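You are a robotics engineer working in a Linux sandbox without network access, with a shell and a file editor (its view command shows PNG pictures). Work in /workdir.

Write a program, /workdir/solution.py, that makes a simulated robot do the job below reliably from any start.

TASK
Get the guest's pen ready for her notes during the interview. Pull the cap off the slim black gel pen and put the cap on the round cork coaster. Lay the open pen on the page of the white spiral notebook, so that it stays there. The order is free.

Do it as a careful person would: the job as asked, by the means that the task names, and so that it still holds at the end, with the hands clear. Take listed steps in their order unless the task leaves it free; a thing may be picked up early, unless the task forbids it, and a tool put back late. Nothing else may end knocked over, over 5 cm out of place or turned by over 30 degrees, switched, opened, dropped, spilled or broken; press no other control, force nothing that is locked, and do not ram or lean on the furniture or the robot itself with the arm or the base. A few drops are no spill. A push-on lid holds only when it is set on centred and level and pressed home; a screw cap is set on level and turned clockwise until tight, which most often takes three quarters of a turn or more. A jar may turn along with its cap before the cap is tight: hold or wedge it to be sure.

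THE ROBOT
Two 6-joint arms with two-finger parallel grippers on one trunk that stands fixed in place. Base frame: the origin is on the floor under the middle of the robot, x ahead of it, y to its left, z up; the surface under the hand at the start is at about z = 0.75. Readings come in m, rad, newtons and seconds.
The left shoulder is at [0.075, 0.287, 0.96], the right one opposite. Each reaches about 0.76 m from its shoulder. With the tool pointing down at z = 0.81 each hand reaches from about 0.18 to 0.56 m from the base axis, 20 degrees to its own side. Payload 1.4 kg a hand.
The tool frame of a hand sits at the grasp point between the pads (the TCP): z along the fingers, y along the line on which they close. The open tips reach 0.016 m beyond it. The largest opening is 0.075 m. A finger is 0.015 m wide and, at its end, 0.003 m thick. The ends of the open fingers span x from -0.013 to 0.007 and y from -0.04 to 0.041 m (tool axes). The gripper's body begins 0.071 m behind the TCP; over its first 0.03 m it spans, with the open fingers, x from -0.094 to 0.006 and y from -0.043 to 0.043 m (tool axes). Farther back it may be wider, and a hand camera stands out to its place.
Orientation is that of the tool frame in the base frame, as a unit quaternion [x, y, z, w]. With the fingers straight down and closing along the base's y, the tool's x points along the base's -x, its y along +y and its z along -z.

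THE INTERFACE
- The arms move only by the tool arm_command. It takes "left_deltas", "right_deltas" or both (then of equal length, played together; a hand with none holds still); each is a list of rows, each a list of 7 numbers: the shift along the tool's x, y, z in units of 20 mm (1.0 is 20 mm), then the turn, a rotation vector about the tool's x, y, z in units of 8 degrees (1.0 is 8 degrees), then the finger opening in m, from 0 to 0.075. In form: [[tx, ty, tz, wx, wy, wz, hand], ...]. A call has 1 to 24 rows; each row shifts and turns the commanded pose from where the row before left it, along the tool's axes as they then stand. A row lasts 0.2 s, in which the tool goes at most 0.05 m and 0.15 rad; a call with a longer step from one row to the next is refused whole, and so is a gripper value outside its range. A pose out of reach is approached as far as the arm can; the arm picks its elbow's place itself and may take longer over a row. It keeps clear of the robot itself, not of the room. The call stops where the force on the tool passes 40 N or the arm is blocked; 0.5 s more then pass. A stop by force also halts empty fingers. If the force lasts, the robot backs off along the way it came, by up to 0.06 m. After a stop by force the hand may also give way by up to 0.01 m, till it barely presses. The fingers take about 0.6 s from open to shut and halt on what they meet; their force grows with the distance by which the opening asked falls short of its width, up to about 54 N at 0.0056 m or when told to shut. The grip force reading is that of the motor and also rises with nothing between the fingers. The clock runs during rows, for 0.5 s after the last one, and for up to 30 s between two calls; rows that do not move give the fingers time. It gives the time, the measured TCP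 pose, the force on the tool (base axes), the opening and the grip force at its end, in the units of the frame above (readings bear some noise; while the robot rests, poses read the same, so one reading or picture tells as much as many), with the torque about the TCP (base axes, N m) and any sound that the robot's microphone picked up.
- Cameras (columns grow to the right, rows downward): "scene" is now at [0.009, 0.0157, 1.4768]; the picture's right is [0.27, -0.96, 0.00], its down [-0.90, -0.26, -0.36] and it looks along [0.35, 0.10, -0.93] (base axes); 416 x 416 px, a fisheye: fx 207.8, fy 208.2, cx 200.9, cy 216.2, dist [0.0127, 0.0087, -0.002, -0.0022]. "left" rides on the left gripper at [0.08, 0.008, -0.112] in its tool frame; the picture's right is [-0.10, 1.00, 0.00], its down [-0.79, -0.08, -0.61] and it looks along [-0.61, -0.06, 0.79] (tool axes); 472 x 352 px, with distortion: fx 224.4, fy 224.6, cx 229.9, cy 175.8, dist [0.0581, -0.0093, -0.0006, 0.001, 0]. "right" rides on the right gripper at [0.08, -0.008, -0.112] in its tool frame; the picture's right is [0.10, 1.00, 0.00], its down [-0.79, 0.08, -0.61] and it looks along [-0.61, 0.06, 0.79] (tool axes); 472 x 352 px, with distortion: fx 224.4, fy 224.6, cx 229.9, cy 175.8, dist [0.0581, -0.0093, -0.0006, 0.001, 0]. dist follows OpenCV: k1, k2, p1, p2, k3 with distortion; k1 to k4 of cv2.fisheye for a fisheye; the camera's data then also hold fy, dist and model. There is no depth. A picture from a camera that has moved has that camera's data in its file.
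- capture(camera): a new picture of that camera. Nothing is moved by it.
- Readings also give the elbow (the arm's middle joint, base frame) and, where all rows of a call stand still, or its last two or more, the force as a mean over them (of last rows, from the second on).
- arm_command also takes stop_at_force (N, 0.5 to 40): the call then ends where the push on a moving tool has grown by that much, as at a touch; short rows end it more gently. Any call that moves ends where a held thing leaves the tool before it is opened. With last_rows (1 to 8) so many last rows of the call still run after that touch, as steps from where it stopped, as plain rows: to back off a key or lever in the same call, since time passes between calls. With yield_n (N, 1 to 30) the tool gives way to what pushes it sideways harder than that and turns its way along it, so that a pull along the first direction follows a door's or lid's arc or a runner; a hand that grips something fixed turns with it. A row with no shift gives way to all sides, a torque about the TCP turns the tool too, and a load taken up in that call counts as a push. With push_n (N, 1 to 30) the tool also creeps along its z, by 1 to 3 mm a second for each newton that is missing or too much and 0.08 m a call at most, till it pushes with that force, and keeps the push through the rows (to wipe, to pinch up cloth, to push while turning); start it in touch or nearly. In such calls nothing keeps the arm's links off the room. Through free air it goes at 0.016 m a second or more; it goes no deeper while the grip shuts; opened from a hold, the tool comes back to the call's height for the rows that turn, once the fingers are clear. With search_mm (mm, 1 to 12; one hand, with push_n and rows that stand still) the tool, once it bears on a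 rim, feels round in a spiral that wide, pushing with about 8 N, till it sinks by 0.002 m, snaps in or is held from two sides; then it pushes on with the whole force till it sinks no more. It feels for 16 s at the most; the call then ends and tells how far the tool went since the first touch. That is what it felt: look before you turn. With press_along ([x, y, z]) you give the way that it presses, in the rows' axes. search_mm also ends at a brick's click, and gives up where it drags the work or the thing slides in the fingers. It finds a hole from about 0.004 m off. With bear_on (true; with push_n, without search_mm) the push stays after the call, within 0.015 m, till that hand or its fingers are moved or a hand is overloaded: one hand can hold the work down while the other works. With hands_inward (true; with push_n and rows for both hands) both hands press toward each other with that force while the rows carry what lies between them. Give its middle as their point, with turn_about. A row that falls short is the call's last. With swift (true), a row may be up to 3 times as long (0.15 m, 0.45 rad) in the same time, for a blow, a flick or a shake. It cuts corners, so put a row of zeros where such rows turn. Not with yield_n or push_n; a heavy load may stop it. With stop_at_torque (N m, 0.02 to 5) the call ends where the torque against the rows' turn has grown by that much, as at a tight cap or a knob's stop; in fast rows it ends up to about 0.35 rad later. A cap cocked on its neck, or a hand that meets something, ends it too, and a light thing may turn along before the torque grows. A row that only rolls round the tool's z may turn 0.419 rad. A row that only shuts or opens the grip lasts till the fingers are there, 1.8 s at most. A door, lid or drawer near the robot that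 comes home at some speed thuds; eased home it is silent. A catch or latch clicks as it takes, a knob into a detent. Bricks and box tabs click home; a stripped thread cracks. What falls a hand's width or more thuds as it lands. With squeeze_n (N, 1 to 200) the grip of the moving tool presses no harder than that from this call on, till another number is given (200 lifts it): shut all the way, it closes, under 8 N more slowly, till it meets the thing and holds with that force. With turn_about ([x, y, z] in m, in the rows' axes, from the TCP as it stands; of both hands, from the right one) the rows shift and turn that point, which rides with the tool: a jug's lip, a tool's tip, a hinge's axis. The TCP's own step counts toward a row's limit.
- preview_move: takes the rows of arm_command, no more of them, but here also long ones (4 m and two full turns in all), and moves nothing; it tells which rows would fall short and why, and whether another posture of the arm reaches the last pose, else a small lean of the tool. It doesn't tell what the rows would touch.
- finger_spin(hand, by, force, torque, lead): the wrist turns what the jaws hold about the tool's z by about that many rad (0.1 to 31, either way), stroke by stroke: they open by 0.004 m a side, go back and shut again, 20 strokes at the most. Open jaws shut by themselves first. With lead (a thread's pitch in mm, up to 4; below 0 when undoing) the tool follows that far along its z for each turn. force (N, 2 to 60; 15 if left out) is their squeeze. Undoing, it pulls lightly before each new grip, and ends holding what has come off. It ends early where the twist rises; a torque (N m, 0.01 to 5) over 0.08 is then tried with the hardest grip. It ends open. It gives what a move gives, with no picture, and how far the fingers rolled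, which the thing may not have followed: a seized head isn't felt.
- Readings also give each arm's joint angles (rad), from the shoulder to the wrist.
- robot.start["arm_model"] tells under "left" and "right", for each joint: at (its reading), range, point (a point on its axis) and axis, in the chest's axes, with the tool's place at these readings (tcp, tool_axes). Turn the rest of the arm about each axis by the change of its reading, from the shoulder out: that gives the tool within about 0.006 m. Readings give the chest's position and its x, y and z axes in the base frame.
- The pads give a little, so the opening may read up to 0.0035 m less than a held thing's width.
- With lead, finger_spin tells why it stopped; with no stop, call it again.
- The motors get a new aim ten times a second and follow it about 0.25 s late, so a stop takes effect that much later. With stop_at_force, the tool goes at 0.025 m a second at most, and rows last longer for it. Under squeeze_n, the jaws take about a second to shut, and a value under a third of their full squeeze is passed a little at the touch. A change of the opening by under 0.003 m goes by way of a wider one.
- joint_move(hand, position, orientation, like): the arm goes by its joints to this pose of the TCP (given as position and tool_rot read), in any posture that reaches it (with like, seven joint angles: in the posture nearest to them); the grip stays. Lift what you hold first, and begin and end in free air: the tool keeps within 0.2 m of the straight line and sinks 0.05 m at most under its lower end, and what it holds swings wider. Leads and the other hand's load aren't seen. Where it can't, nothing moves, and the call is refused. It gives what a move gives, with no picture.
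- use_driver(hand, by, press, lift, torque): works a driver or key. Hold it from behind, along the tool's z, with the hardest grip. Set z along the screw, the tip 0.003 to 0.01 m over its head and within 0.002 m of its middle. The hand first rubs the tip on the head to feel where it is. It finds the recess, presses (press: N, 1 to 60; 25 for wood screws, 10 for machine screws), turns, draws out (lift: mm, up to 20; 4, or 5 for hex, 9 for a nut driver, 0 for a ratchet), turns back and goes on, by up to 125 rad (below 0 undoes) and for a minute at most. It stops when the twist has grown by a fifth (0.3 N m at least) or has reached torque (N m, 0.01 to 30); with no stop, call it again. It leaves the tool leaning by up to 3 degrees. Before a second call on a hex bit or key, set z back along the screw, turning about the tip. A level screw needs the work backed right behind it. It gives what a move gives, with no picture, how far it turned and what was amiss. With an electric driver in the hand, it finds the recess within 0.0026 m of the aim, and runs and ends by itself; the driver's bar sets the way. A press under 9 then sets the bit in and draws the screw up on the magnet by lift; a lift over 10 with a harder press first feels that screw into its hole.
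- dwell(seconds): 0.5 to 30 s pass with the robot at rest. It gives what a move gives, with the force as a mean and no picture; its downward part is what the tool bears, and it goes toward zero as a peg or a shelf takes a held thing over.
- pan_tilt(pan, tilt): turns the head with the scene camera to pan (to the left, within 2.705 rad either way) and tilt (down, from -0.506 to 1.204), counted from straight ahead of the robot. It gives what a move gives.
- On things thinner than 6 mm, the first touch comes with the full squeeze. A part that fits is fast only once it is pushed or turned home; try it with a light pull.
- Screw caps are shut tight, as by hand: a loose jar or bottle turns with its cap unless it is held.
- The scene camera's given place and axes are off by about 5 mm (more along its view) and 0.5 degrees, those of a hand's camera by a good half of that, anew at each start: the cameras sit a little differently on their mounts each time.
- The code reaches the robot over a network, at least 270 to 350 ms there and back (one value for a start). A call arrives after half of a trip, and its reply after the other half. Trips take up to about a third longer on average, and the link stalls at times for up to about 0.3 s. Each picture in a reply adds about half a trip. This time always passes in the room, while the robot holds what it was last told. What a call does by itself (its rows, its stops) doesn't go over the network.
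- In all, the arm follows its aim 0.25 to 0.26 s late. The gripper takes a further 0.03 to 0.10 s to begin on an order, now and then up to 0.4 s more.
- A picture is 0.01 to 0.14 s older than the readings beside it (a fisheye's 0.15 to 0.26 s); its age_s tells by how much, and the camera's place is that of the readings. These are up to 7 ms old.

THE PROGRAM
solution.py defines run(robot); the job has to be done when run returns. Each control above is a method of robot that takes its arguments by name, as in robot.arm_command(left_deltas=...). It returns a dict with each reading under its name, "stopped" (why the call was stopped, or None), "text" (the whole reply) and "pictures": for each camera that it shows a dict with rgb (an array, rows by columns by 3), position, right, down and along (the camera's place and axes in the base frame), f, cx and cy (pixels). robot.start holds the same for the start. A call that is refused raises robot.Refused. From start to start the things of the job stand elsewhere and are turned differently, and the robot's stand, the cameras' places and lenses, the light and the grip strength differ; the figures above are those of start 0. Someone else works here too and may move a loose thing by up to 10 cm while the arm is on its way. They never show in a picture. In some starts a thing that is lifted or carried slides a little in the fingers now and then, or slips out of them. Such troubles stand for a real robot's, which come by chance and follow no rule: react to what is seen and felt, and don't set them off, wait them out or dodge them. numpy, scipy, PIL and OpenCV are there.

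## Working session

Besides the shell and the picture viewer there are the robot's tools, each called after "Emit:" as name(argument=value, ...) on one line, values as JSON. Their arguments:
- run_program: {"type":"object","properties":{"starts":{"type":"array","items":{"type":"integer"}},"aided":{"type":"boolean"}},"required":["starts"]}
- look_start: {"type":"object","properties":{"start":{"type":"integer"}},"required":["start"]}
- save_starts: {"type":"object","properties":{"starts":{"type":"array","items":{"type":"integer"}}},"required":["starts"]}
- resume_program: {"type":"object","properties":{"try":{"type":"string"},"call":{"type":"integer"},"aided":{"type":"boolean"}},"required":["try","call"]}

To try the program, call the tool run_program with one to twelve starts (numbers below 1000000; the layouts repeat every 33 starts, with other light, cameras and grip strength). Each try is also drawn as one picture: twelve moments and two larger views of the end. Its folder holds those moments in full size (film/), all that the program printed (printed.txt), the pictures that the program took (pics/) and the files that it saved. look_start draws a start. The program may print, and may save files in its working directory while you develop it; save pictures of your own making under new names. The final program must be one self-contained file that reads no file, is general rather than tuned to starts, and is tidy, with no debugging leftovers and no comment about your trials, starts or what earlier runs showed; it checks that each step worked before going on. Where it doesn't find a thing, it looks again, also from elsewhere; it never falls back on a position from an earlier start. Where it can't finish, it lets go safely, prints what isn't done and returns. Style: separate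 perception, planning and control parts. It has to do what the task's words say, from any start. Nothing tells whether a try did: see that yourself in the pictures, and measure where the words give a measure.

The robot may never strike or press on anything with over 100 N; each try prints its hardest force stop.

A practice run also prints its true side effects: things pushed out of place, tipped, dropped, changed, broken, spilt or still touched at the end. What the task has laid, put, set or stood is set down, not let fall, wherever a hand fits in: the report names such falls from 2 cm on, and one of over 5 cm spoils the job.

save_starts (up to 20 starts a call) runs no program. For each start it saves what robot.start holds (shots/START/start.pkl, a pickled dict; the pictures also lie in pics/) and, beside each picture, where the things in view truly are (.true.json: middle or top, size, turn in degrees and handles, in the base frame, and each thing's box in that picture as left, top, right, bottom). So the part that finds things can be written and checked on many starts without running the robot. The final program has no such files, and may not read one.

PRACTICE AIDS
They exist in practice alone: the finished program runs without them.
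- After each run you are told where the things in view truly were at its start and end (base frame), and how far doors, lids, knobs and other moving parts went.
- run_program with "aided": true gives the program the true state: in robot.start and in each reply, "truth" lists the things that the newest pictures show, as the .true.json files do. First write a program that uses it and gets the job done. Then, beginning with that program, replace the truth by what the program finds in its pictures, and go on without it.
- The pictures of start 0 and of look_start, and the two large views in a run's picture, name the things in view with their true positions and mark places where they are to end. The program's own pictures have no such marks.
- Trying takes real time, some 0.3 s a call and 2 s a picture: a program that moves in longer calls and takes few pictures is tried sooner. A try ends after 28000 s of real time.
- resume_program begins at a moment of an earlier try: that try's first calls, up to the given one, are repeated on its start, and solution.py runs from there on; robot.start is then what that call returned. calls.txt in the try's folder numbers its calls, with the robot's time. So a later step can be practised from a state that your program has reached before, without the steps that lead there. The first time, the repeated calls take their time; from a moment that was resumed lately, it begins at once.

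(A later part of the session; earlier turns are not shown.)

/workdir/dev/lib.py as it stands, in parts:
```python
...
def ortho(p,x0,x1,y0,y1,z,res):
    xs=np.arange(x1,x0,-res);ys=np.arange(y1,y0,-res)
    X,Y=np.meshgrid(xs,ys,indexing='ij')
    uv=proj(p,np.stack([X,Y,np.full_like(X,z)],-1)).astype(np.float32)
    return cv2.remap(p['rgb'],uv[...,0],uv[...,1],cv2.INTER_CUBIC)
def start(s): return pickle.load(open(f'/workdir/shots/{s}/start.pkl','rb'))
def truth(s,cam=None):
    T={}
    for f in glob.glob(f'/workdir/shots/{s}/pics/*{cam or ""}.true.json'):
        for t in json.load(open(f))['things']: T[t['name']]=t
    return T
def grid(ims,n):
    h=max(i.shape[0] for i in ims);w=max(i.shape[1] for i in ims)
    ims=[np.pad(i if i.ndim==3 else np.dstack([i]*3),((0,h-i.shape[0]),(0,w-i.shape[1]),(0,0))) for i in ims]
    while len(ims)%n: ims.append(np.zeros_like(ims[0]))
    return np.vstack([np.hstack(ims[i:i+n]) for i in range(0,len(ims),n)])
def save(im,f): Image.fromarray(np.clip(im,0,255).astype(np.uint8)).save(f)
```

```bash
cd /workdir; cat dev/aided1.py dev/sheet.py dev/tr.py; cat shots/0/*scene*.true.json | head -60; ls shots/0 shots/0/pics
```

```text
import sys; sys.path.insert(0,'/workdir/dev')
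from ctl0 import *
import pickle
np.set_printoptions(precision=3,suppress=True,linewidth=200)
class Rec:
    def __init__(s,robot):
        s.robot=robot;s.start=s.r=robot.start;s.log=[];s.T={};s.tag='';s.Refused=robot.Refused;s.upd(s.start);s.n=0
    def upd(s,r):
        for t in r.get('truth') or []: s.T[t['name']]=t
    def __getattr__(s,name):
        def f(**kw):
            r=getattr(s.robot,name)(**kw);s.upd(r);s.n+=1
            if name=='capture': s.log.append(dict(cam=kw['camera'],pic=r['pictures'][kw['camera']],truth=r.get('truth'),T=dict(s.T),r=s.r,tag=s.tag,n=s.n))
            elif 'time' in r: s.r=r;s.log.append(dict(r=r,tag=s.tag,T=dict(s.T),n=s.n))
            return r
        return f
def run(robot):
    x=Rec(robot)
    try: job(x)
    finally: pickle.dump(x.log,open('log.pkl','wb'))
def job(x):
    H={k:Hand(x,k) for k in ['left','right']};L,Rt=H['left'],H['right']
    C=lambda n:np.array(x.T[n]['centre'])
    def go(h,p,R,g=None,tag='',**kw):
        x.tag=tag;h.r=x.r
        if g is not None:h.g=g
        h.move(np.array(p,float),R,**kw)
        if x.r['stopped']: print(tag,x.r['stopped']);h.aim=h.pose()
    def grip(h,g,tag):
        x.tag=tag;h.g=g;h.r=x.arm_command(**{h.side+'_deltas':[[0]*6+[g]]*3})
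    def cap_(*cs):
        for c in cs:x.capture(camera=c)
    def touch(h,p,R):
        z=h.pose()[0][2]
        for i in range(12):
            z-=.004;go(h,[p[0],p[1],z],R,tag='touch',learn=0)
            if h.pose()[0][2]-z>.0055:break
        go(h,h.pose()[0],R,tag='touched',learn=0)
    def lost(h):
        if x.r[h.side+'_finger_gap']<.005:
            print('LOST',h.side,x.tag);x.tag='lost';cap_('scene','right','left');return True
    x.pan_tilt(pan=-.2,tilt=1.0)
    p,R=Rt.pose();go(Rt,[p[0],p[1],1.03],toolR(0,10),tag='park')
    go(Rt,[.26,-.5,1.03],toolR(-20,10),tag='park')
    go(L,[.33,.33,.97],toolR(0,10),tag='park');cap_('scene')
    G=np.array([0,0,.009])
    def penpose():
        cap=C('pen cap');d=cap-C('gel pen');d/=np.linalg.norm(d);return cap,d,np.degrees(np.arctan2(d[1],d[0]))
    cap,d,psi=penpose()
    go(Rt,[.4,-.25,1.02],toolR(psi,15),tag='via')
    def pit(h,p,yaw,lo=15): return next((a for a in range(lo,42,2) if h.A.ik(p,toolR(yaw,a),margin=.12)[1]<1e-3),42)
    p=cap-.09*d+[0,0,.13];go(Rt,p,toolR(psi,pit(Rt,p,psi,5)),tag='survey');cap_('right')
    cap,d,psi=penpose();pr=pit(Rt,cap+[0,0,.03],psi);R=toolR(psi,pr)
    go(Rt,cap-R@G+[0,0,.05]-.03*d,R,.04,tag='high');cap_('right')
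    cap,d,psi=penpose();pr=pit(Rt,cap+[0,0,.03],psi);R=toolR(psi,pr)
    go(Rt,cap-R@G+[0,0,.018],R,.032,tag='low');cap_('right')
    touch(Rt,cap-R@G,R);cap_('right')
    grip(Rt,0,'shut');print('pitch',pr,'gap',x.r['right_finger_gap'])
    go(Rt,cap-R@G+[0,0,.03],R,tag='lift');cap_('right')
    if lost(Rt):return
    M=np.array([.53,-.10,.792]);psi=-15;R=toolR(psi,pr,45)
    go(Rt,M-R@G,R,tag='meet');cap_('right')
    if lost(Rt):return
    cap,d,_=penpose()
    RL=toolR(psi,27,-45);g=cap-.075*d-RL@G
    go(L,g-.08*RL[:,2]+[0,0,.02],RL,.036,tag='pre');cap_('left')
    go(L,g-.028*RL[:,2],RL,tag='pre2');cap_('left')
    go(L,g,RL,tag='at');cap_('left','right')
    grip(L,0,'shutL');cap_('left')
    go(Rt,Rt.pose()[0]+.05*d,R,tag='pull',learn=0);print([l for l in x.r['text'].split('\n') if 'heard' in l],x.r['left_finger_gap'],x.r['right_finger_gap']);cap_('right','left')
    if lost(Rt) or lost(L):return
    co=C('coaster');h=np.degrees(np.arctan2(co[1]+.3,co[0]-.06));R=toolR(h,pit(Rt,co+[0,0,.04],h,pr))
    go(Rt,co-R@G+[-.02,0,.04],R,tag='toco');cap_('right','scene')
    if lost(Rt) or lost(L):return
    co=C('coaster')
    go(Rt,co-R@G+[0,0,.018],R,tag='colow')
    touch(Rt,co-R@G,R);go(Rt,Rt.pose()[0]+[0,0,.0015],R,tag='ease',learn=0)
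    grip(Rt,.028,'openR')
    go(Rt,co-R@G+[-.03,0,.07],R,tag='upR');cap_('right')
    go(Rt,[.36,-.25,.95],toolR(0,10),.075,tag='away');cap_('right','scene')
    if lost(L):return
    nb=C('spiral notebook')+[-.03,.02,0];R=toolR(-25,pit(L,nb+[0,0,.04],-25,27))
    go(L,nb-R@G+[0,0,.04],R,tag='tonb');cap_('left','scene')
    if lost(L):return
    nb=C('spiral notebook')+[-.03,.02,0]
    go(L,nb-R@G+[0,0,.018],R,tag='nblow')
    touch(L,nb-R@G,R);go(L,L.pose()[0]+[0,0,.001],R,tag='ease',learn=0)
    grip(L,.025,'openL')
    go(L,nb-R@G+[-.03,0,.07],R,tag='upL');cap_('left')
    go(L,[.33,.33,.97],toolR(0,10),.075,tag='end');cap_('scene')
import sys
from lib import *
L=pickle.load(open(sys.argv[1]+'/log.pkl','rb'));P=[e for e in L if 'pic' in e]
sel=eval('np.r_[%s]'%sys.argv[2]) if len(sys.argv)>2 else range(len(P))
ims=[]
for i in sel:
    if i>=len(P):break
    e=P[i];im=e['pic']['rgb'].copy()
    if e['cam']=='scene': im=cv2.resize(im[110:286,90:326],None,fx=2,fy=2,interpolation=cv2.INTER_CUBIC)
    cv2.putText(im,f"{i} {e['cam']} {e.get('tag','')}",(3,14),0,.5,(255,255,0),1);ims.append(im)
save(grid(ims,int(sys.argv[3]) if len(sys.argv)>3 else 4),'/workdir/m.png');print(len(P))
import sys
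from lib import *
np.set_printoptions(precision=1,suppress=True,linewidth=200)
L=pickle.load(open(glob.glob('/workdir/runs/'+sys.argv[1])[0]+'/log.pkl','rb'));k=sys.argv[2];a,b=map(int,sys.argv[3:5])
for e in L:
    if 'pic' in e or not a<=e['n']<=b: continue
    r=e['r'];T=e['T'];n='pen cap' if k=='right' else 'gel pen'
    R=Rot.from_quat(r[k+'_tool_rot']).as_matrix()
    print(e['n'],e['tag'],r[k+'_position'],r[k+'_finger_gap'],r[k+'_wrist_force'],r['time'],r[k+'_joint angles'],'|',*((T[n]['centre'],T[n]['yaw'],T[n]['tilt'],1000*R.T@(np.array(T[n]['centre'])-r[k+'_position'])) if n in T else ()),r['stopped'] or '',[l for l in r['text'].split('\n') if not l.startswith(('left_','right_','chest','head','time','stop')) and 'allow a turn' not in l] or '')
shots/0:
pics
start.pkl

shots/0/pics:
000_left.json
000_left.png
000_left.true.json
000_right.json
000_right.png
000_right.true.json
000_scene.json
000_scene.png
000_scene.true.jsoncat: 'shots/0/*scene*.true.json': No such file or directory
```

```bash
cd /workdir/dev; python3 sheet.py ../runs/007_start2 0:12 4; python3 -c "
import pickle,numpy as np
s=pickle.load(open('/workdir/shots/0/start.pkl','rb'))
for k,v in s['arm_model'].items():
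    print(k,v)
"; cat ../shots/0/pics/000_scene.true.json | python3 -c "
import json,sys
for t in json.load(sys.stdin)['things']: print(t)"
```

```text
23
left {'at': [0.70302, 0.1604, 0.0, 1.54549, 1.43466, 1.57708, 0.6997], 'range': [[-2.58309, 3.01942], [-1.53589, 2.05949], [0.0, 0.0], [0.03491, 3.05433], [-1.53589, 1.53589], [0.03491, 3.10669], [-2.05949, 2.05949]], 'point': [[0.06, 0.3, -0.0409], [0.0752, 0.2871, 0.0], [0.0752, 0.2871, 0.0], [0.1074, 0.2598, 0.2606], [0.2988, 0.0976, 0.2871], [0.329, 0.072, 0.2131], [0.299, 0.0977, 0.1778]], 'axis': [[0.0, 0.0, -1.0], [0.6465, 0.7629, 0.0], [0.0, 0.0, 0.0], [0.6465, 0.7629, 0.0], [0.6465, 0.7629, 0.0], [0.7629, -0.6465, 0.0011], [-0.0049, -0.0041, 1.0]], 'slides': [False, False, False, False, False, False, False], 'tcp': [0.2557, 0.0984, 0.0466], 'tool_axes': [[-1.0, 0.0033, -0.0049], [0.0033, 1.0, 0.0042], [0.0049, 0.0041, -1.0]]}
right {'at': [0.47211, 0.1501, 0.0, 1.63502, 1.35333, 1.56224, 0.47019], 'range': [[-2.58309, 3.01942], [-1.53589, 2.05949], [0.0, 0.0], [0.03491, 3.05433], [-1.53589, 1.53589], [0.03491, 3.10669], [-2.05949, 2.05949]], 'point': [[0.06, -0.3, -0.0409], [0.0778, -0.2909, 0.0], [0.0778, -0.2909, 0.0], [0.1129, -0.2729, 0.261], [0.3375, -0.1583, 0.2676], [0.3729, -0.1402, 0.1937], [0.3377, -0.1578, 0.1583]], 'axis': [[0.0, 0.0, 1.0], [-0.4548, 0.8906, 0.0], [0.0, 0.0, 0.0], [-0.4548, 0.8906, 0.0], [-0.4548, 0.8906, 0.0], [-0.8906, -0.4548, -0.0032], [-0.001, 0.009, -1.0]], 'slides': [False, False, False, False, False, False, False], 'tcp': [0.2936, -0.1568, 0.0273], 'tool_axes': [[-1.0, -0.002, 0.001], [-0.002, 1.0, 0.009], [-0.001, 0.009, -1.0]]}
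{'name': 'gel pen', 'centre': [0.52, -0.089, 0.755], 'size': [0.012, 0.012, 0.116], 'yaw': -120.0, 'tilt': 90, 'foot_top_z': [0.748, 0.763], 'box': [249, 168, 265, 184]}
{'name': 'coaster', 'centre': [0.545, -0.235, 0.753], 'size': [0.1, 0.1, 0.006], 'yaw': 139.0, 'tilt': 0, 'foot_top_z': [0.75, 0.756], 'box': [284, 174, 294, 191]}
{'name': 'spiral notebook', 'centre': [0.651, 0.077, 0.761], 'size': [0.236, 0.296, 0.023], 'yaw': 45.0, 'tilt': 0, 'foot_top_z': [0.75, 0.773], 'box': [213, 126, 268, 176]}
{'name': 'lid', 'centre': [0.29, -0.38, 0.96], 'size': [0.032, 0.032, 0.013], 'yaw': 20.0, 'tilt': 0, 'foot_top_z': [0.953, 0.966], 'box': [341, 223, 351, 234]}
{'name': 'water bottle', 'centre': [0.29, -0.38, 0.856], 'size': [0.064, 0.064, 0.213], 'yaw': 20.0, 'tilt': 0, 'foot_top_z': [0.75, 0.963], 'box': [308, 225, 347, 253]}
{'name': 'pen cap', 'centre': [0.582, -0.126, 0.756], 'size': [0.014, 0.012, 0.028], 'yaw': -120.0, 'tilt': 90, 'foot_top_z': [0.748, 0.764]}
{'name': 'tall glass', 'centre': [0.36, -0.48, 0.825], 'size': [0.064, 0.062, 0.15], 'yaw': 0.0, 'tilt': 0, 'foot_top_z': [0.75, 0.9], 'box': [334, 214, 364, 241]}
```

View /workdir/m.png

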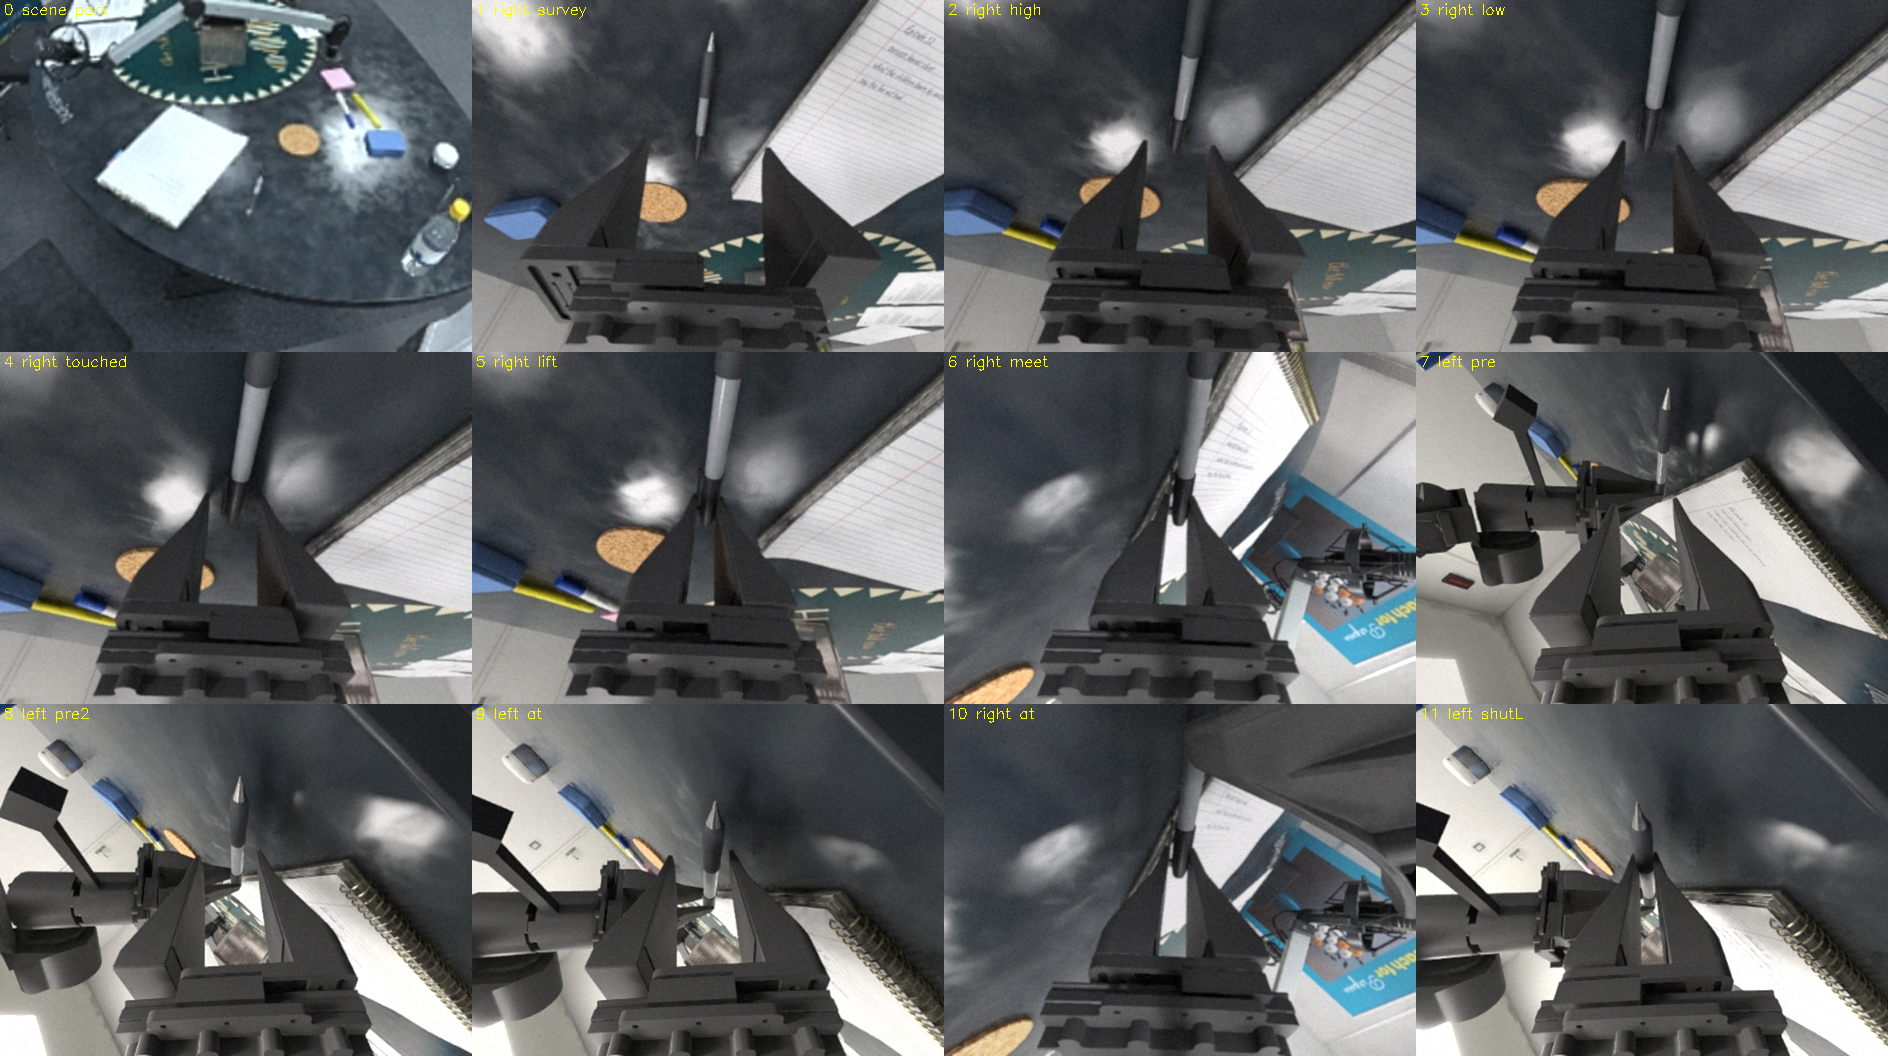

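```bash
cd /workdir/dev; python3 sheet.py ../runs/007_start2 12:23 4; python3 - <<'E'
from lib import *
L=pickle.load(open('../runs/007_start29/log.pkl','rb'))
last=None
for e in L:
    c=e['T'].get('coaster')
    if c and (c['centre'],c['yaw'])!=last: last=(c['centre'],c['yaw']);print(e['n'],e['tag'],last)
rel=set()
for s in range(33):
    T=truth(s)
    if 'coaster' in T and 'spiral notebook' in T:
        p=np.array(T['spiral notebook']['centre'][:2])-[.131,.166]
        rel.add(tuple(np.round(np.array(T['coaster']['centre'][:2])-p,2)))
print(sorted((float(a),float(b)) for a,b in rel))
E
```

```text
23
1  ([0.685, -0.212, 0.753], -81.0)
17 touch ([0.773, -0.185, 0.753], -77.0)
[(-0.08, -0.19), (-0.08, -0.15), (-0.07, -0.15), (-0.06, -0.19), (-0.05, -0.16), (-0.04, -0.19), (-0.03, -0.13), (-0.01, -0.23), (-0.01, -0.18), (-0.0, -0.2), (-0.0, -0.18), (0.01, -0.14), (0.03, -0.18), (0.03, -0.16), (0.03, -0.15), (0.04, -0.19), (0.04, -0.15), (0.07, -0.21), (0.08, -0.19), (0.1, -0.16), (0.1, -0.14), (0.11, -0.2), (0.11, -0.19), (0.12, -0.16), (0.12, -0.12), (0.13, -0.18), (0.14, -0.19), (0.14, -0.15), (0.15, -0.2), (0.15, -0.16), (0.16, -0.1), (0.17, -0.15), (0.17, -0.12)]
```

View /workdir/m.png

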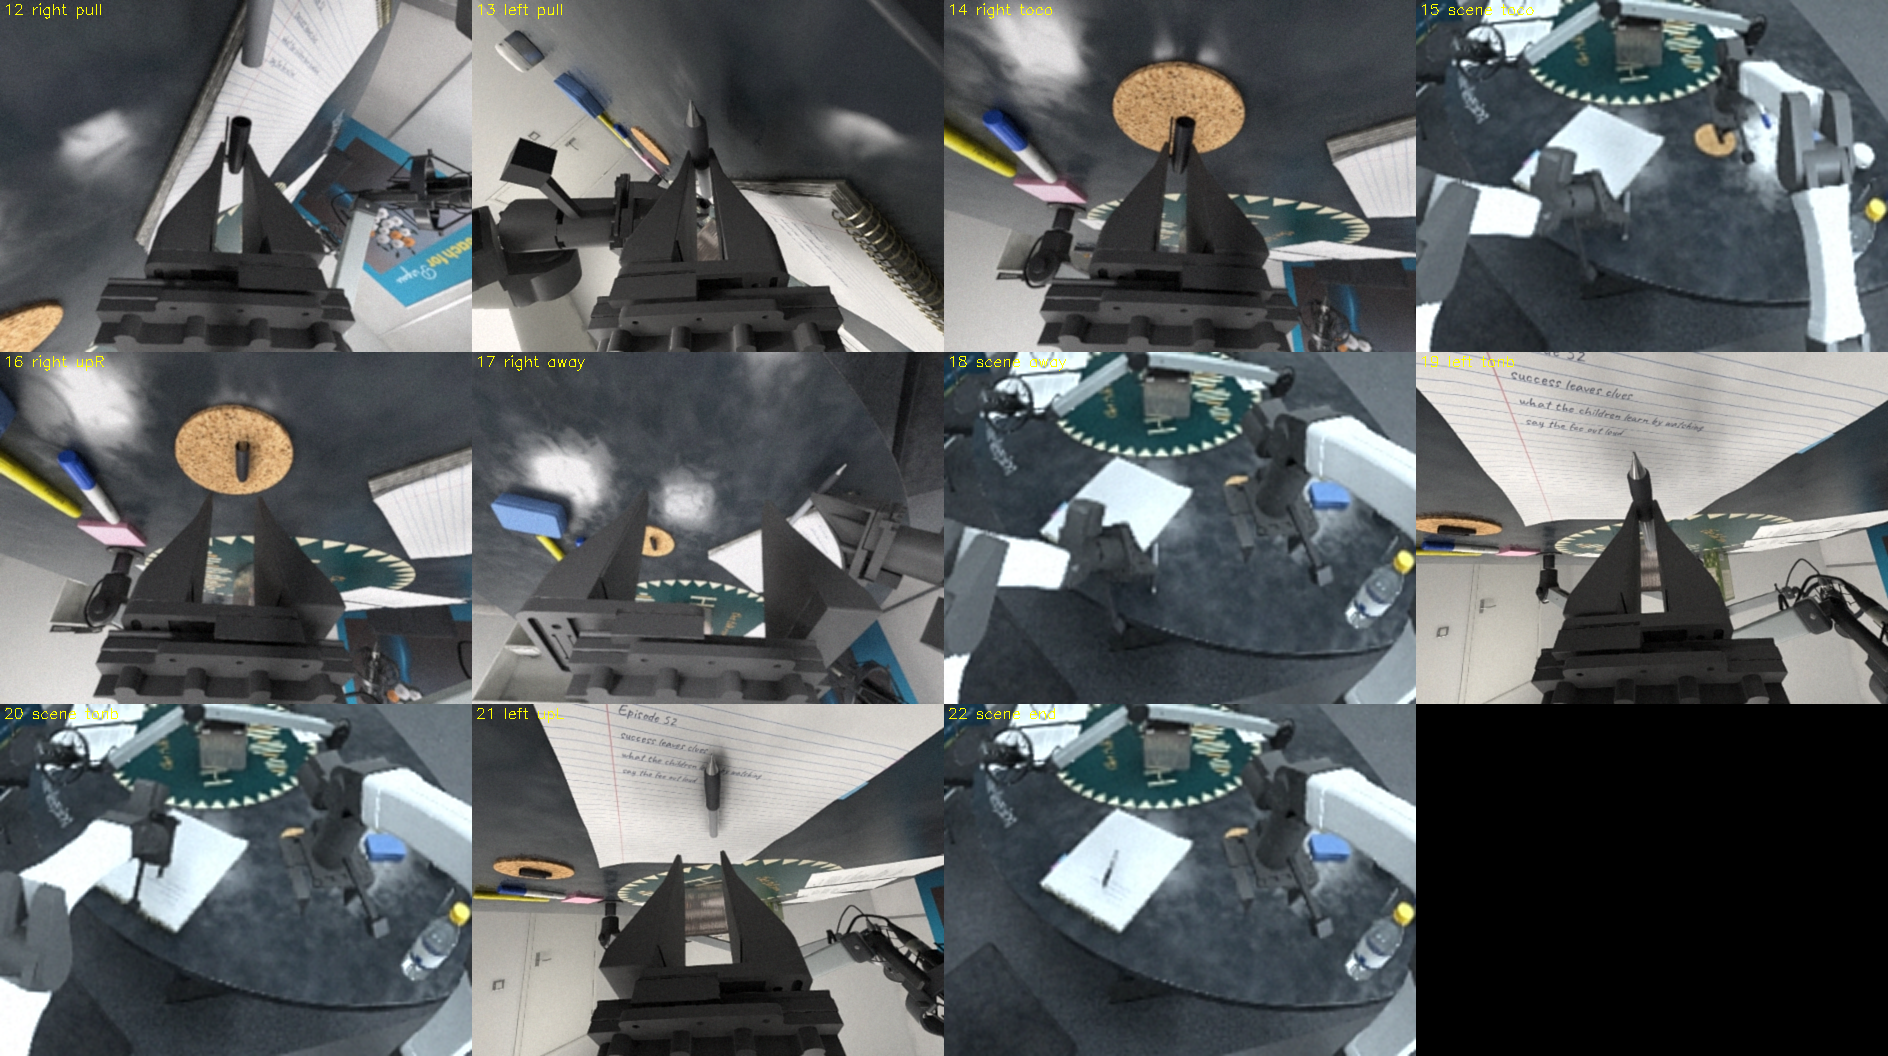

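```bash
cd /workdir/src; cat > a_head.py <<'E'
"""Uncap the gel pen, put its cap on the cork coaster and lay the pen on the notebook.

Lengths are in metres and places in the base frame unless a name says otherwise.
"""
import itertools
from collections import namedtuple

import cv2
import numpy as np
from scipy.optimize import least_squares
from scipy.spatial.transform import Rotation

# ======================================================================================
# The things and the hand
# ======================================================================================

UP = np.array([0.0, 0.0, 1.0])
TABLE_Z = 0.75
COASTER_Z = TABLE_Z + 0.006
COASTER_RADIUS = 0.05
PAGE_Z = TABLE_Z + 0.012
PAGE_HALF = np.array([0.14, 0.105])
ROD_RADIUS = 0.006

# Pen and cap are rods. Stations along them count from the pen's metal point.
Section = namedtuple('Section', 'start end light')
POINT = Section(0.0, 0.015, True)
RUBBER = Section(0.015, 0.058, False)
BARREL = Section(0.058, 0.102, True)
NECK = Section(0.102, 0.122, True)
SHELL = Section(0.102, 0.144, False)
CAPPED_PEN = (POINT, RUBBER, BARREL, SHELL)
OPEN_PEN = (POINT, RUBBER, BARREL, NECK)
CAP = (SHELL,)
OUTLINE = ((0.0, 0.015, 0.016, 0.035, 0.057, 0.059, 0.101, 0.103, 0.135, 0.144),
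           (0.0006, 0.0036, 0.0043, 0.0055, 0.0056, 0.0052, 0.0052, 0.006, 0.0058, 0.0045))

Pose = namedtuple('Pose', 'place axes')
Page = namedtuple('Page', 'middle heading')


class Rod(namedtuple('Rod', 'origin way')):
    """The axis of the pen or the cap: station zero and the direction of rising stations."""

    def at(self, station):
        return self.origin + np.multiply.outer(station, self.way)


def unit(vectors):
    return vectors / np.linalg.norm(vectors, axis=-1, keepdims=True)


def heading_of(vector):
    return np.degrees(np.arctan2(vector[1], vector[0]))


def way_of(heading):
    return np.array([np.cos(np.radians(heading)), np.sin(np.radians(heading)), 0.0])


def corners(xs, ys, zs):
    return np.array(list(itertools.product(xs, ys, zs)))


def hand_parts(gap):
    """Corner points, in tool axes, of the two fingers, the rail behind them and the camera."""
    fingers = [np.vstack([corners((-0.008, 0.008), side * (gap / 2 + np.array([0, 0.004])), (0.017,)),
                          corners((-0.03, 0.008), side * (gap / 2 + np.array([0, 0.025])), (-0.052, -0.071))])
               for side in (1, -1)]
    rail = corners((-0.094, 0.008), (-0.045, 0.045), (-0.066, -0.1))
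    camera = corners((0.07, 0.105), (-0.03, 0.03), (-0.1, -0.14))
    return fingers + [rail, camera]


E
cat > b_perc.py <<'E'
# ======================================================================================
# Perception
# ======================================================================================

class Picture:
    """A camera picture with its lens, its place and a mask of what the robot hides."""

    def __init__(self, data):
        self.rgb = np.asarray(data['rgb'], np.float32)
        self.tone = np.log(self.rgb.mean(axis=2) + 8.0)
        self.place = np.asarray(data['position'], float)
        self.axes = np.column_stack([data['right'], data['down'], data['along']]).astype(float)
        self.focal = np.array([data['f'], data.get('fy', data['f'])])
        self.centre = np.array([data['cx'], data['cy']])
        self.fisheye = data.get('model') == 'fisheye'
        self.dist = np.asarray(data.get('dist', np.zeros(5)), float)
        self.hidden = np.zeros(self.tone.shape, np.uint8)

    def project(self, points):
        x, y, z = np.moveaxis((points - self.place) @ self.axes, -1, 0)
        k = self.dist
        if self.fisheye:
            off = np.hypot(x, y) + 1e-9
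            angle = np.arctan2(off, z)
            scale = angle * np.polyval([k[3], k[2], k[1], k[0], 1], angle ** 2) / off
            u, v = x * scale, y * scale
        else:
            a, b = x / np.maximum(z, 0.005), y / np.maximum(z, 0.005)
            r2 = np.minimum(a * a + b * b, 4.0)
            scale = np.polyval([k[4], k[1], k[0], 1], r2) + 2 * (k[2] * b + k[3] * a)
            u, v = a * scale + k[3] * r2, b * scale + k[2] * r2
        return np.stack([u, v], axis=-1) * self.focal + self.centre

    def hide(self, points):
        """Mask the convex body that these points span."""
        hull = cv2.convexHull(np.round(self.project(points)).astype(np.int32))
        cv2.fillConvexPoly(self.hidden, hull, 1)
        cv2.polylines(self.hidden, [hull], True, 1, 5)

    def sample(self, layer, points):
        """Values of a layer at a 2-d array of points, and which of the points are in view."""
        pixels = self.project(points).astype(np.float32)
        values = cv2.remap(layer, pixels, None, cv2.INTER_LINEAR, borderMode=cv2.BORDER_REPLICATE)
        return values, cv2.remap(self.hidden, pixels, None, cv2.INTER_NEAREST, borderValue=1) == 0


def grid_points(middle, along, across, half_along, half_across, step):
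    """A plane of points: columns run along, rows across, the middle is the middle one."""
    cols, rows = (step * np.arange(-round(h / step), round(h / step) + 1) for h in (half_along, half_across))
    return middle + cols[None, :, None] * along + rows[:, None, None] * across


E
cat > /workdir/dev/build.sh <<'E'
cd /workdir/src; cat [a-e]_*.py > /workdir/dev/sol.py
E
cd ../dev; sh build.sh; cat > off.py <<'E'
from lib import *
import sol as S
np.set_printoptions(precision=3,suppress=True,linewidth=200)
def pics(pattern,tags=None,cams=None):
    for d in sorted(glob.glob('/workdir/runs/'+pattern)):
        try: L=pickle.load(open(d+'/log.pkl','rb'))
        except Exception: continue
        for e in L:
            if 'pic' in e and (tags is None or e['tag'] in tags) and (cams is None or e['cam'] in cams):
                e['run']=d.split('/')[-1]; yield e
def pose(r,side): return S.Pose(np.array(r[side+'_position']),Rot.from_quat(r[side+'_tool_rot']).as_matrix())
def handpic(e):
    p=S.Picture(e['pic']);P=pose(e['r'],e['cam'])
    for part in S.hand_parts(e['r'][e['cam']+'_finger_gap'])[:3]: p.hide(P.place+part@P.axes.T)
    return p
E
python3 - <<'E'
from off import *
ims=[]
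for e in pics('007_start[34]',['survey','low','pre2','toco'],['left','right']):
    p=handpic(e);im=p.rgb.copy();im[...,0]+=60*p.hidden;ims.append(im)
save(grid(ims,4),'/workdir/m.png')
E
```

```text
(no output)
```

View /workdir/m.png

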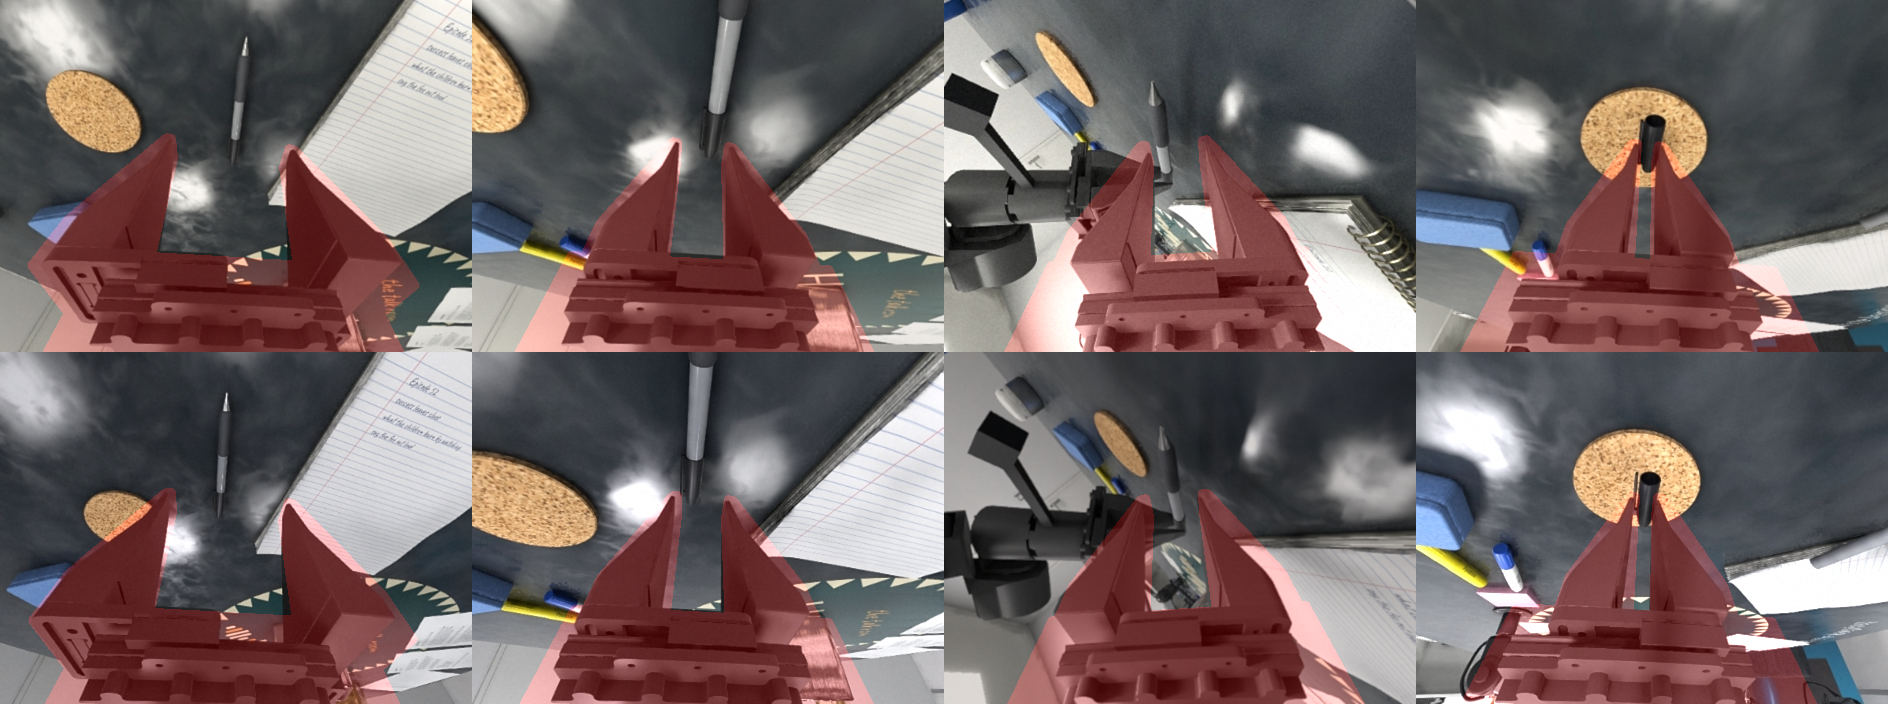

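```bash
cd /workdir/src; cat > b_rod.py <<'E'
def rod_evidence(tone, seen, shape, step, flank):
    """How well a rod that runs along the columns fits with its middle at each cell (0 to 1)."""
    def cells(length):
        return max(1, round(length / step)) | 1

    def moved(layer, along, across=0.0):
        return np.roll(layer, (-round(across / step), -round(along / step)), axis=(0, 1))

    middle = (shape[0].start + shape[-1].end) / 2
    core = cv2.blur(tone, (cells(0.005), cells(0.005)))
    left, right = core - moved(core, 0, flank), core - moved(core, 0, -flank)
    lighter, darker = np.minimum(left, right), np.minimum(-left, -right)
    ridge = darker if shape == CAP else np.maximum(lighter, darker)
    ridge = np.tanh(ridge / 0.2) * seen
    rise = np.tanh((moved(core, 0.005) - moved(core, -0.005)) / 0.4) * seen
    terms = []
    for section in shape:
        length, shift = section.end - section.start, (section.start + section.end) / 2 - middle
        if section == POINT:
            terms.append(moved(cv2.dilate(ridge, np.ones((1, cells(0.008)))), shift + 0.002))
        else:
            even = ridge - np.abs(rise)
            terms.append(moved(cv2.blur(even, (cells(length - 0.014), 1)), shift))
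    slack = np.ones((1, cells(0.008)))
    for before, after in zip(shape, shape[1:]):
        if before.light != after.light:
            terms.append(moved(cv2.dilate(rise if after.light else -rise, slack), after.start - middle))
    beyond = cv2.blur(np.maximum(ridge, 0), (cells(0.012), 1))
    overrun = sum(moved(beyond, side * (shape[-1].end - middle + 0.014)) for side in (1, -1))
    return (sum(terms) - overrun / 2) / len(terms)


def search_rod(picture, shape, middle, reach, normal=UP, way=None, spread=180, count=3):
    """The likeliest rods in a plane within reach of a point, as (evidence, rod), best first."""
    pixel = np.linalg.norm(middle - picture.place) / picture.focal[0]
    step = 0.0015 if pixel < 0.002 else 0.002
    flank = max(0.0095, 3 * pixel)
    way = way_of(0) if way is None else way
    half = (shape[-1].end - shape[0].start) / 2
    found = []
    for angle in np.arange(-spread, spread + 1, 4):
        along = Rotation.from_rotvec(np.radians(angle) * normal).apply(way)
        points = grid_points(middle, along, np.cross(normal, along), reach + half + 0.03, reach + 0.02, step)
        evidence = rod_evidence(*picture.sample(picture.tone, points), shape, step, flank)
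        evidence[((points - middle) ** 2).sum(axis=2) > reach ** 2] = -1
        for _ in range(count):
            row, col = np.unravel_index(evidence.argmax(), evidence.shape)
            found.append((float(evidence[row, col]), points[row, col], along))
            cv2.circle(evidence, (int(col), int(row)), round(0.02 / step), -1, -1)
    best = []
    for value, centre, along in sorted(found, key=lambda item: -item[0]):
        if len(best) < count and all(np.linalg.norm(centre - other) > 0.025 for _, other, _ in best):
            best.append((value, centre, along))
    return [(value, Rod(centre - (shape[0].start + half) * along, along)) for value, centre, along in best]


E
cd ../dev; sh build.sh; cat > t1.py <<'E'
from off import *
import time,sys
def trod(e):
    T=e['T'];c=np.array(T['pen cap']['centre']);g=np.array(T['gel pen']['centre']);d=S.unit(c-g);return S.Rod(g-.058*d,d)
if __name__=='__main__':
  for e in pics('007*',['park','survey']):
    p=handpic(e) if e['cam']!='scene' else S.Picture(e['pic']);t=trod(e);t0=time.time()
    mid,reach=(np.array([.5,-.1,.756]),.3) if e['cam']=='scene' else (t.at(.072),.15)
    F=S.search_rod(p,S.CAPPED_PEN,mid,reach)
    print(e['run'],e['tag'],'%.1fs'%(time.time()-t0),*['| %.2f %3.0fmm %4.0f'%(v,1000*np.linalg.norm(r.at(.072)-t.at(.072)),S.heading_of(r.way)) for v,r in F])
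E
python3 t1.py
```

```text
007_start1 park 1.6s | 0.72   4mm  -32 | 0.61 283mm   72 | 0.56 307mm -108
007_start1 survey 0.8s | 0.89   5mm  -32 | 0.54  33mm  -44 | 0.51  78mm  -44
007_start10 park 1.4s | 0.59  13mm  -32 | 0.54 288mm   72 | 0.54 315mm -100
007_start10 survey 0.8s | 0.83   6mm  -32 | 0.57  75mm  132 | 0.55  36mm  156
007_start11 park 1.3s | 0.65   7mm  -32 | 0.55 243mm -116 | 0.54 296mm   92
007_start11 survey 0.7s | 0.83   5mm  -28 | 0.56  39mm  160 | 0.51  74mm  -44
007_start14 park 1.2s | 0.62 273mm   68 | 0.59   2mm  -32 | 0.56 263mm -112
007_start14 survey 0.7s | 0.88  13mm  -28 | 0.54  28mm  -44 | 0.52 110mm  136
007_start2 park 1.3s | 0.65   4mm  -32 | 0.58 270mm -112 | 0.53 254mm   64
007_start2 survey 0.7s | 0.89   7mm  -32 | 0.52  41mm  -44 | 0.49  74mm  152
007_start21 park 1.3s | 0.56 262mm   64 | 0.52 283mm   72 | 0.51 316mm -104
007_start21 survey 0.9s | 0.89   5mm  -28 | 0.57  41mm  160 | 0.52  74mm  136
007_start26 park 1.6s | 0.60   6mm  -32 | 0.56 324mm -100 | 0.54 289mm   72
007_start26 survey 0.9s | 0.90   3mm  -28 | 0.57  29mm  -44 | 0.52  85mm  140
007_start28 park 1.5s | 0.72   9mm  -32 | 0.58 305mm   84 | 0.57 318mm   76
007_start28 survey 0.9s | 0.89   3mm  -28 | 0.56  35mm  -40 | 0.50  72mm  156
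007_start29 park 1.5s | 0.57 293mm   72 | 0.56 357mm   80 | 0.53 331mm -100
007_start29 survey 0.8s | 0.64  64mm  -52 | 0.58  17mm  144 | 0.52  50mm  -56
007_start3 park 1.5s | 0.58  19mm  -32 | 0.56 274mm   68 | 0.53 250mm   64
007_start3 survey 0.8s | 0.87  12mm  -28 | 0.52  32mm  -44 | 0.50 113mm  136
007_start4 park 1.4s | 0.64  12mm  -32 | 0.57 271mm -108 | 0.54 317mm  100
007_start4 survey 0.9s | 0.84   9mm  -32 | 0.55  30mm  -44 | 0.54  74mm  -44
007_start6 park 1.5s | 0.76   6mm  -32 | 0.62 282mm   68 | 0.58 296mm  100
007_start6 survey 0.9s | 0.88   2mm  -32 | 0.57  29mm  -44 | 0.51  99mm  136
```

```bash
cd /workdir/dev; python3 - <<'E'
from t1 import *
ims=[]
for e in pics('007*',['park']):
    t=trod(e);c=t.at(.072)
    im=ortho(e['pic'],c[0]-.11,c[0]+.11,c[1]-.11,c[1]+.11,.756,.001)
    cv2.putText(im,e['run'][4:],(3,14),0,.5,(255,255,0),1);ims.append(im)
a=grid(ims,6)
ims=[e['pic']['rgb'] for e in pics('007_start29',['survey','park'])]+[ortho(e['pic'],.2,.9,-.5,.3,.756,.002) for e in pics('007_start21',['park'])]
save(grid([a,grid(ims,3)],1),'/workdir/m.png')
E
```

```text
(no output)
```

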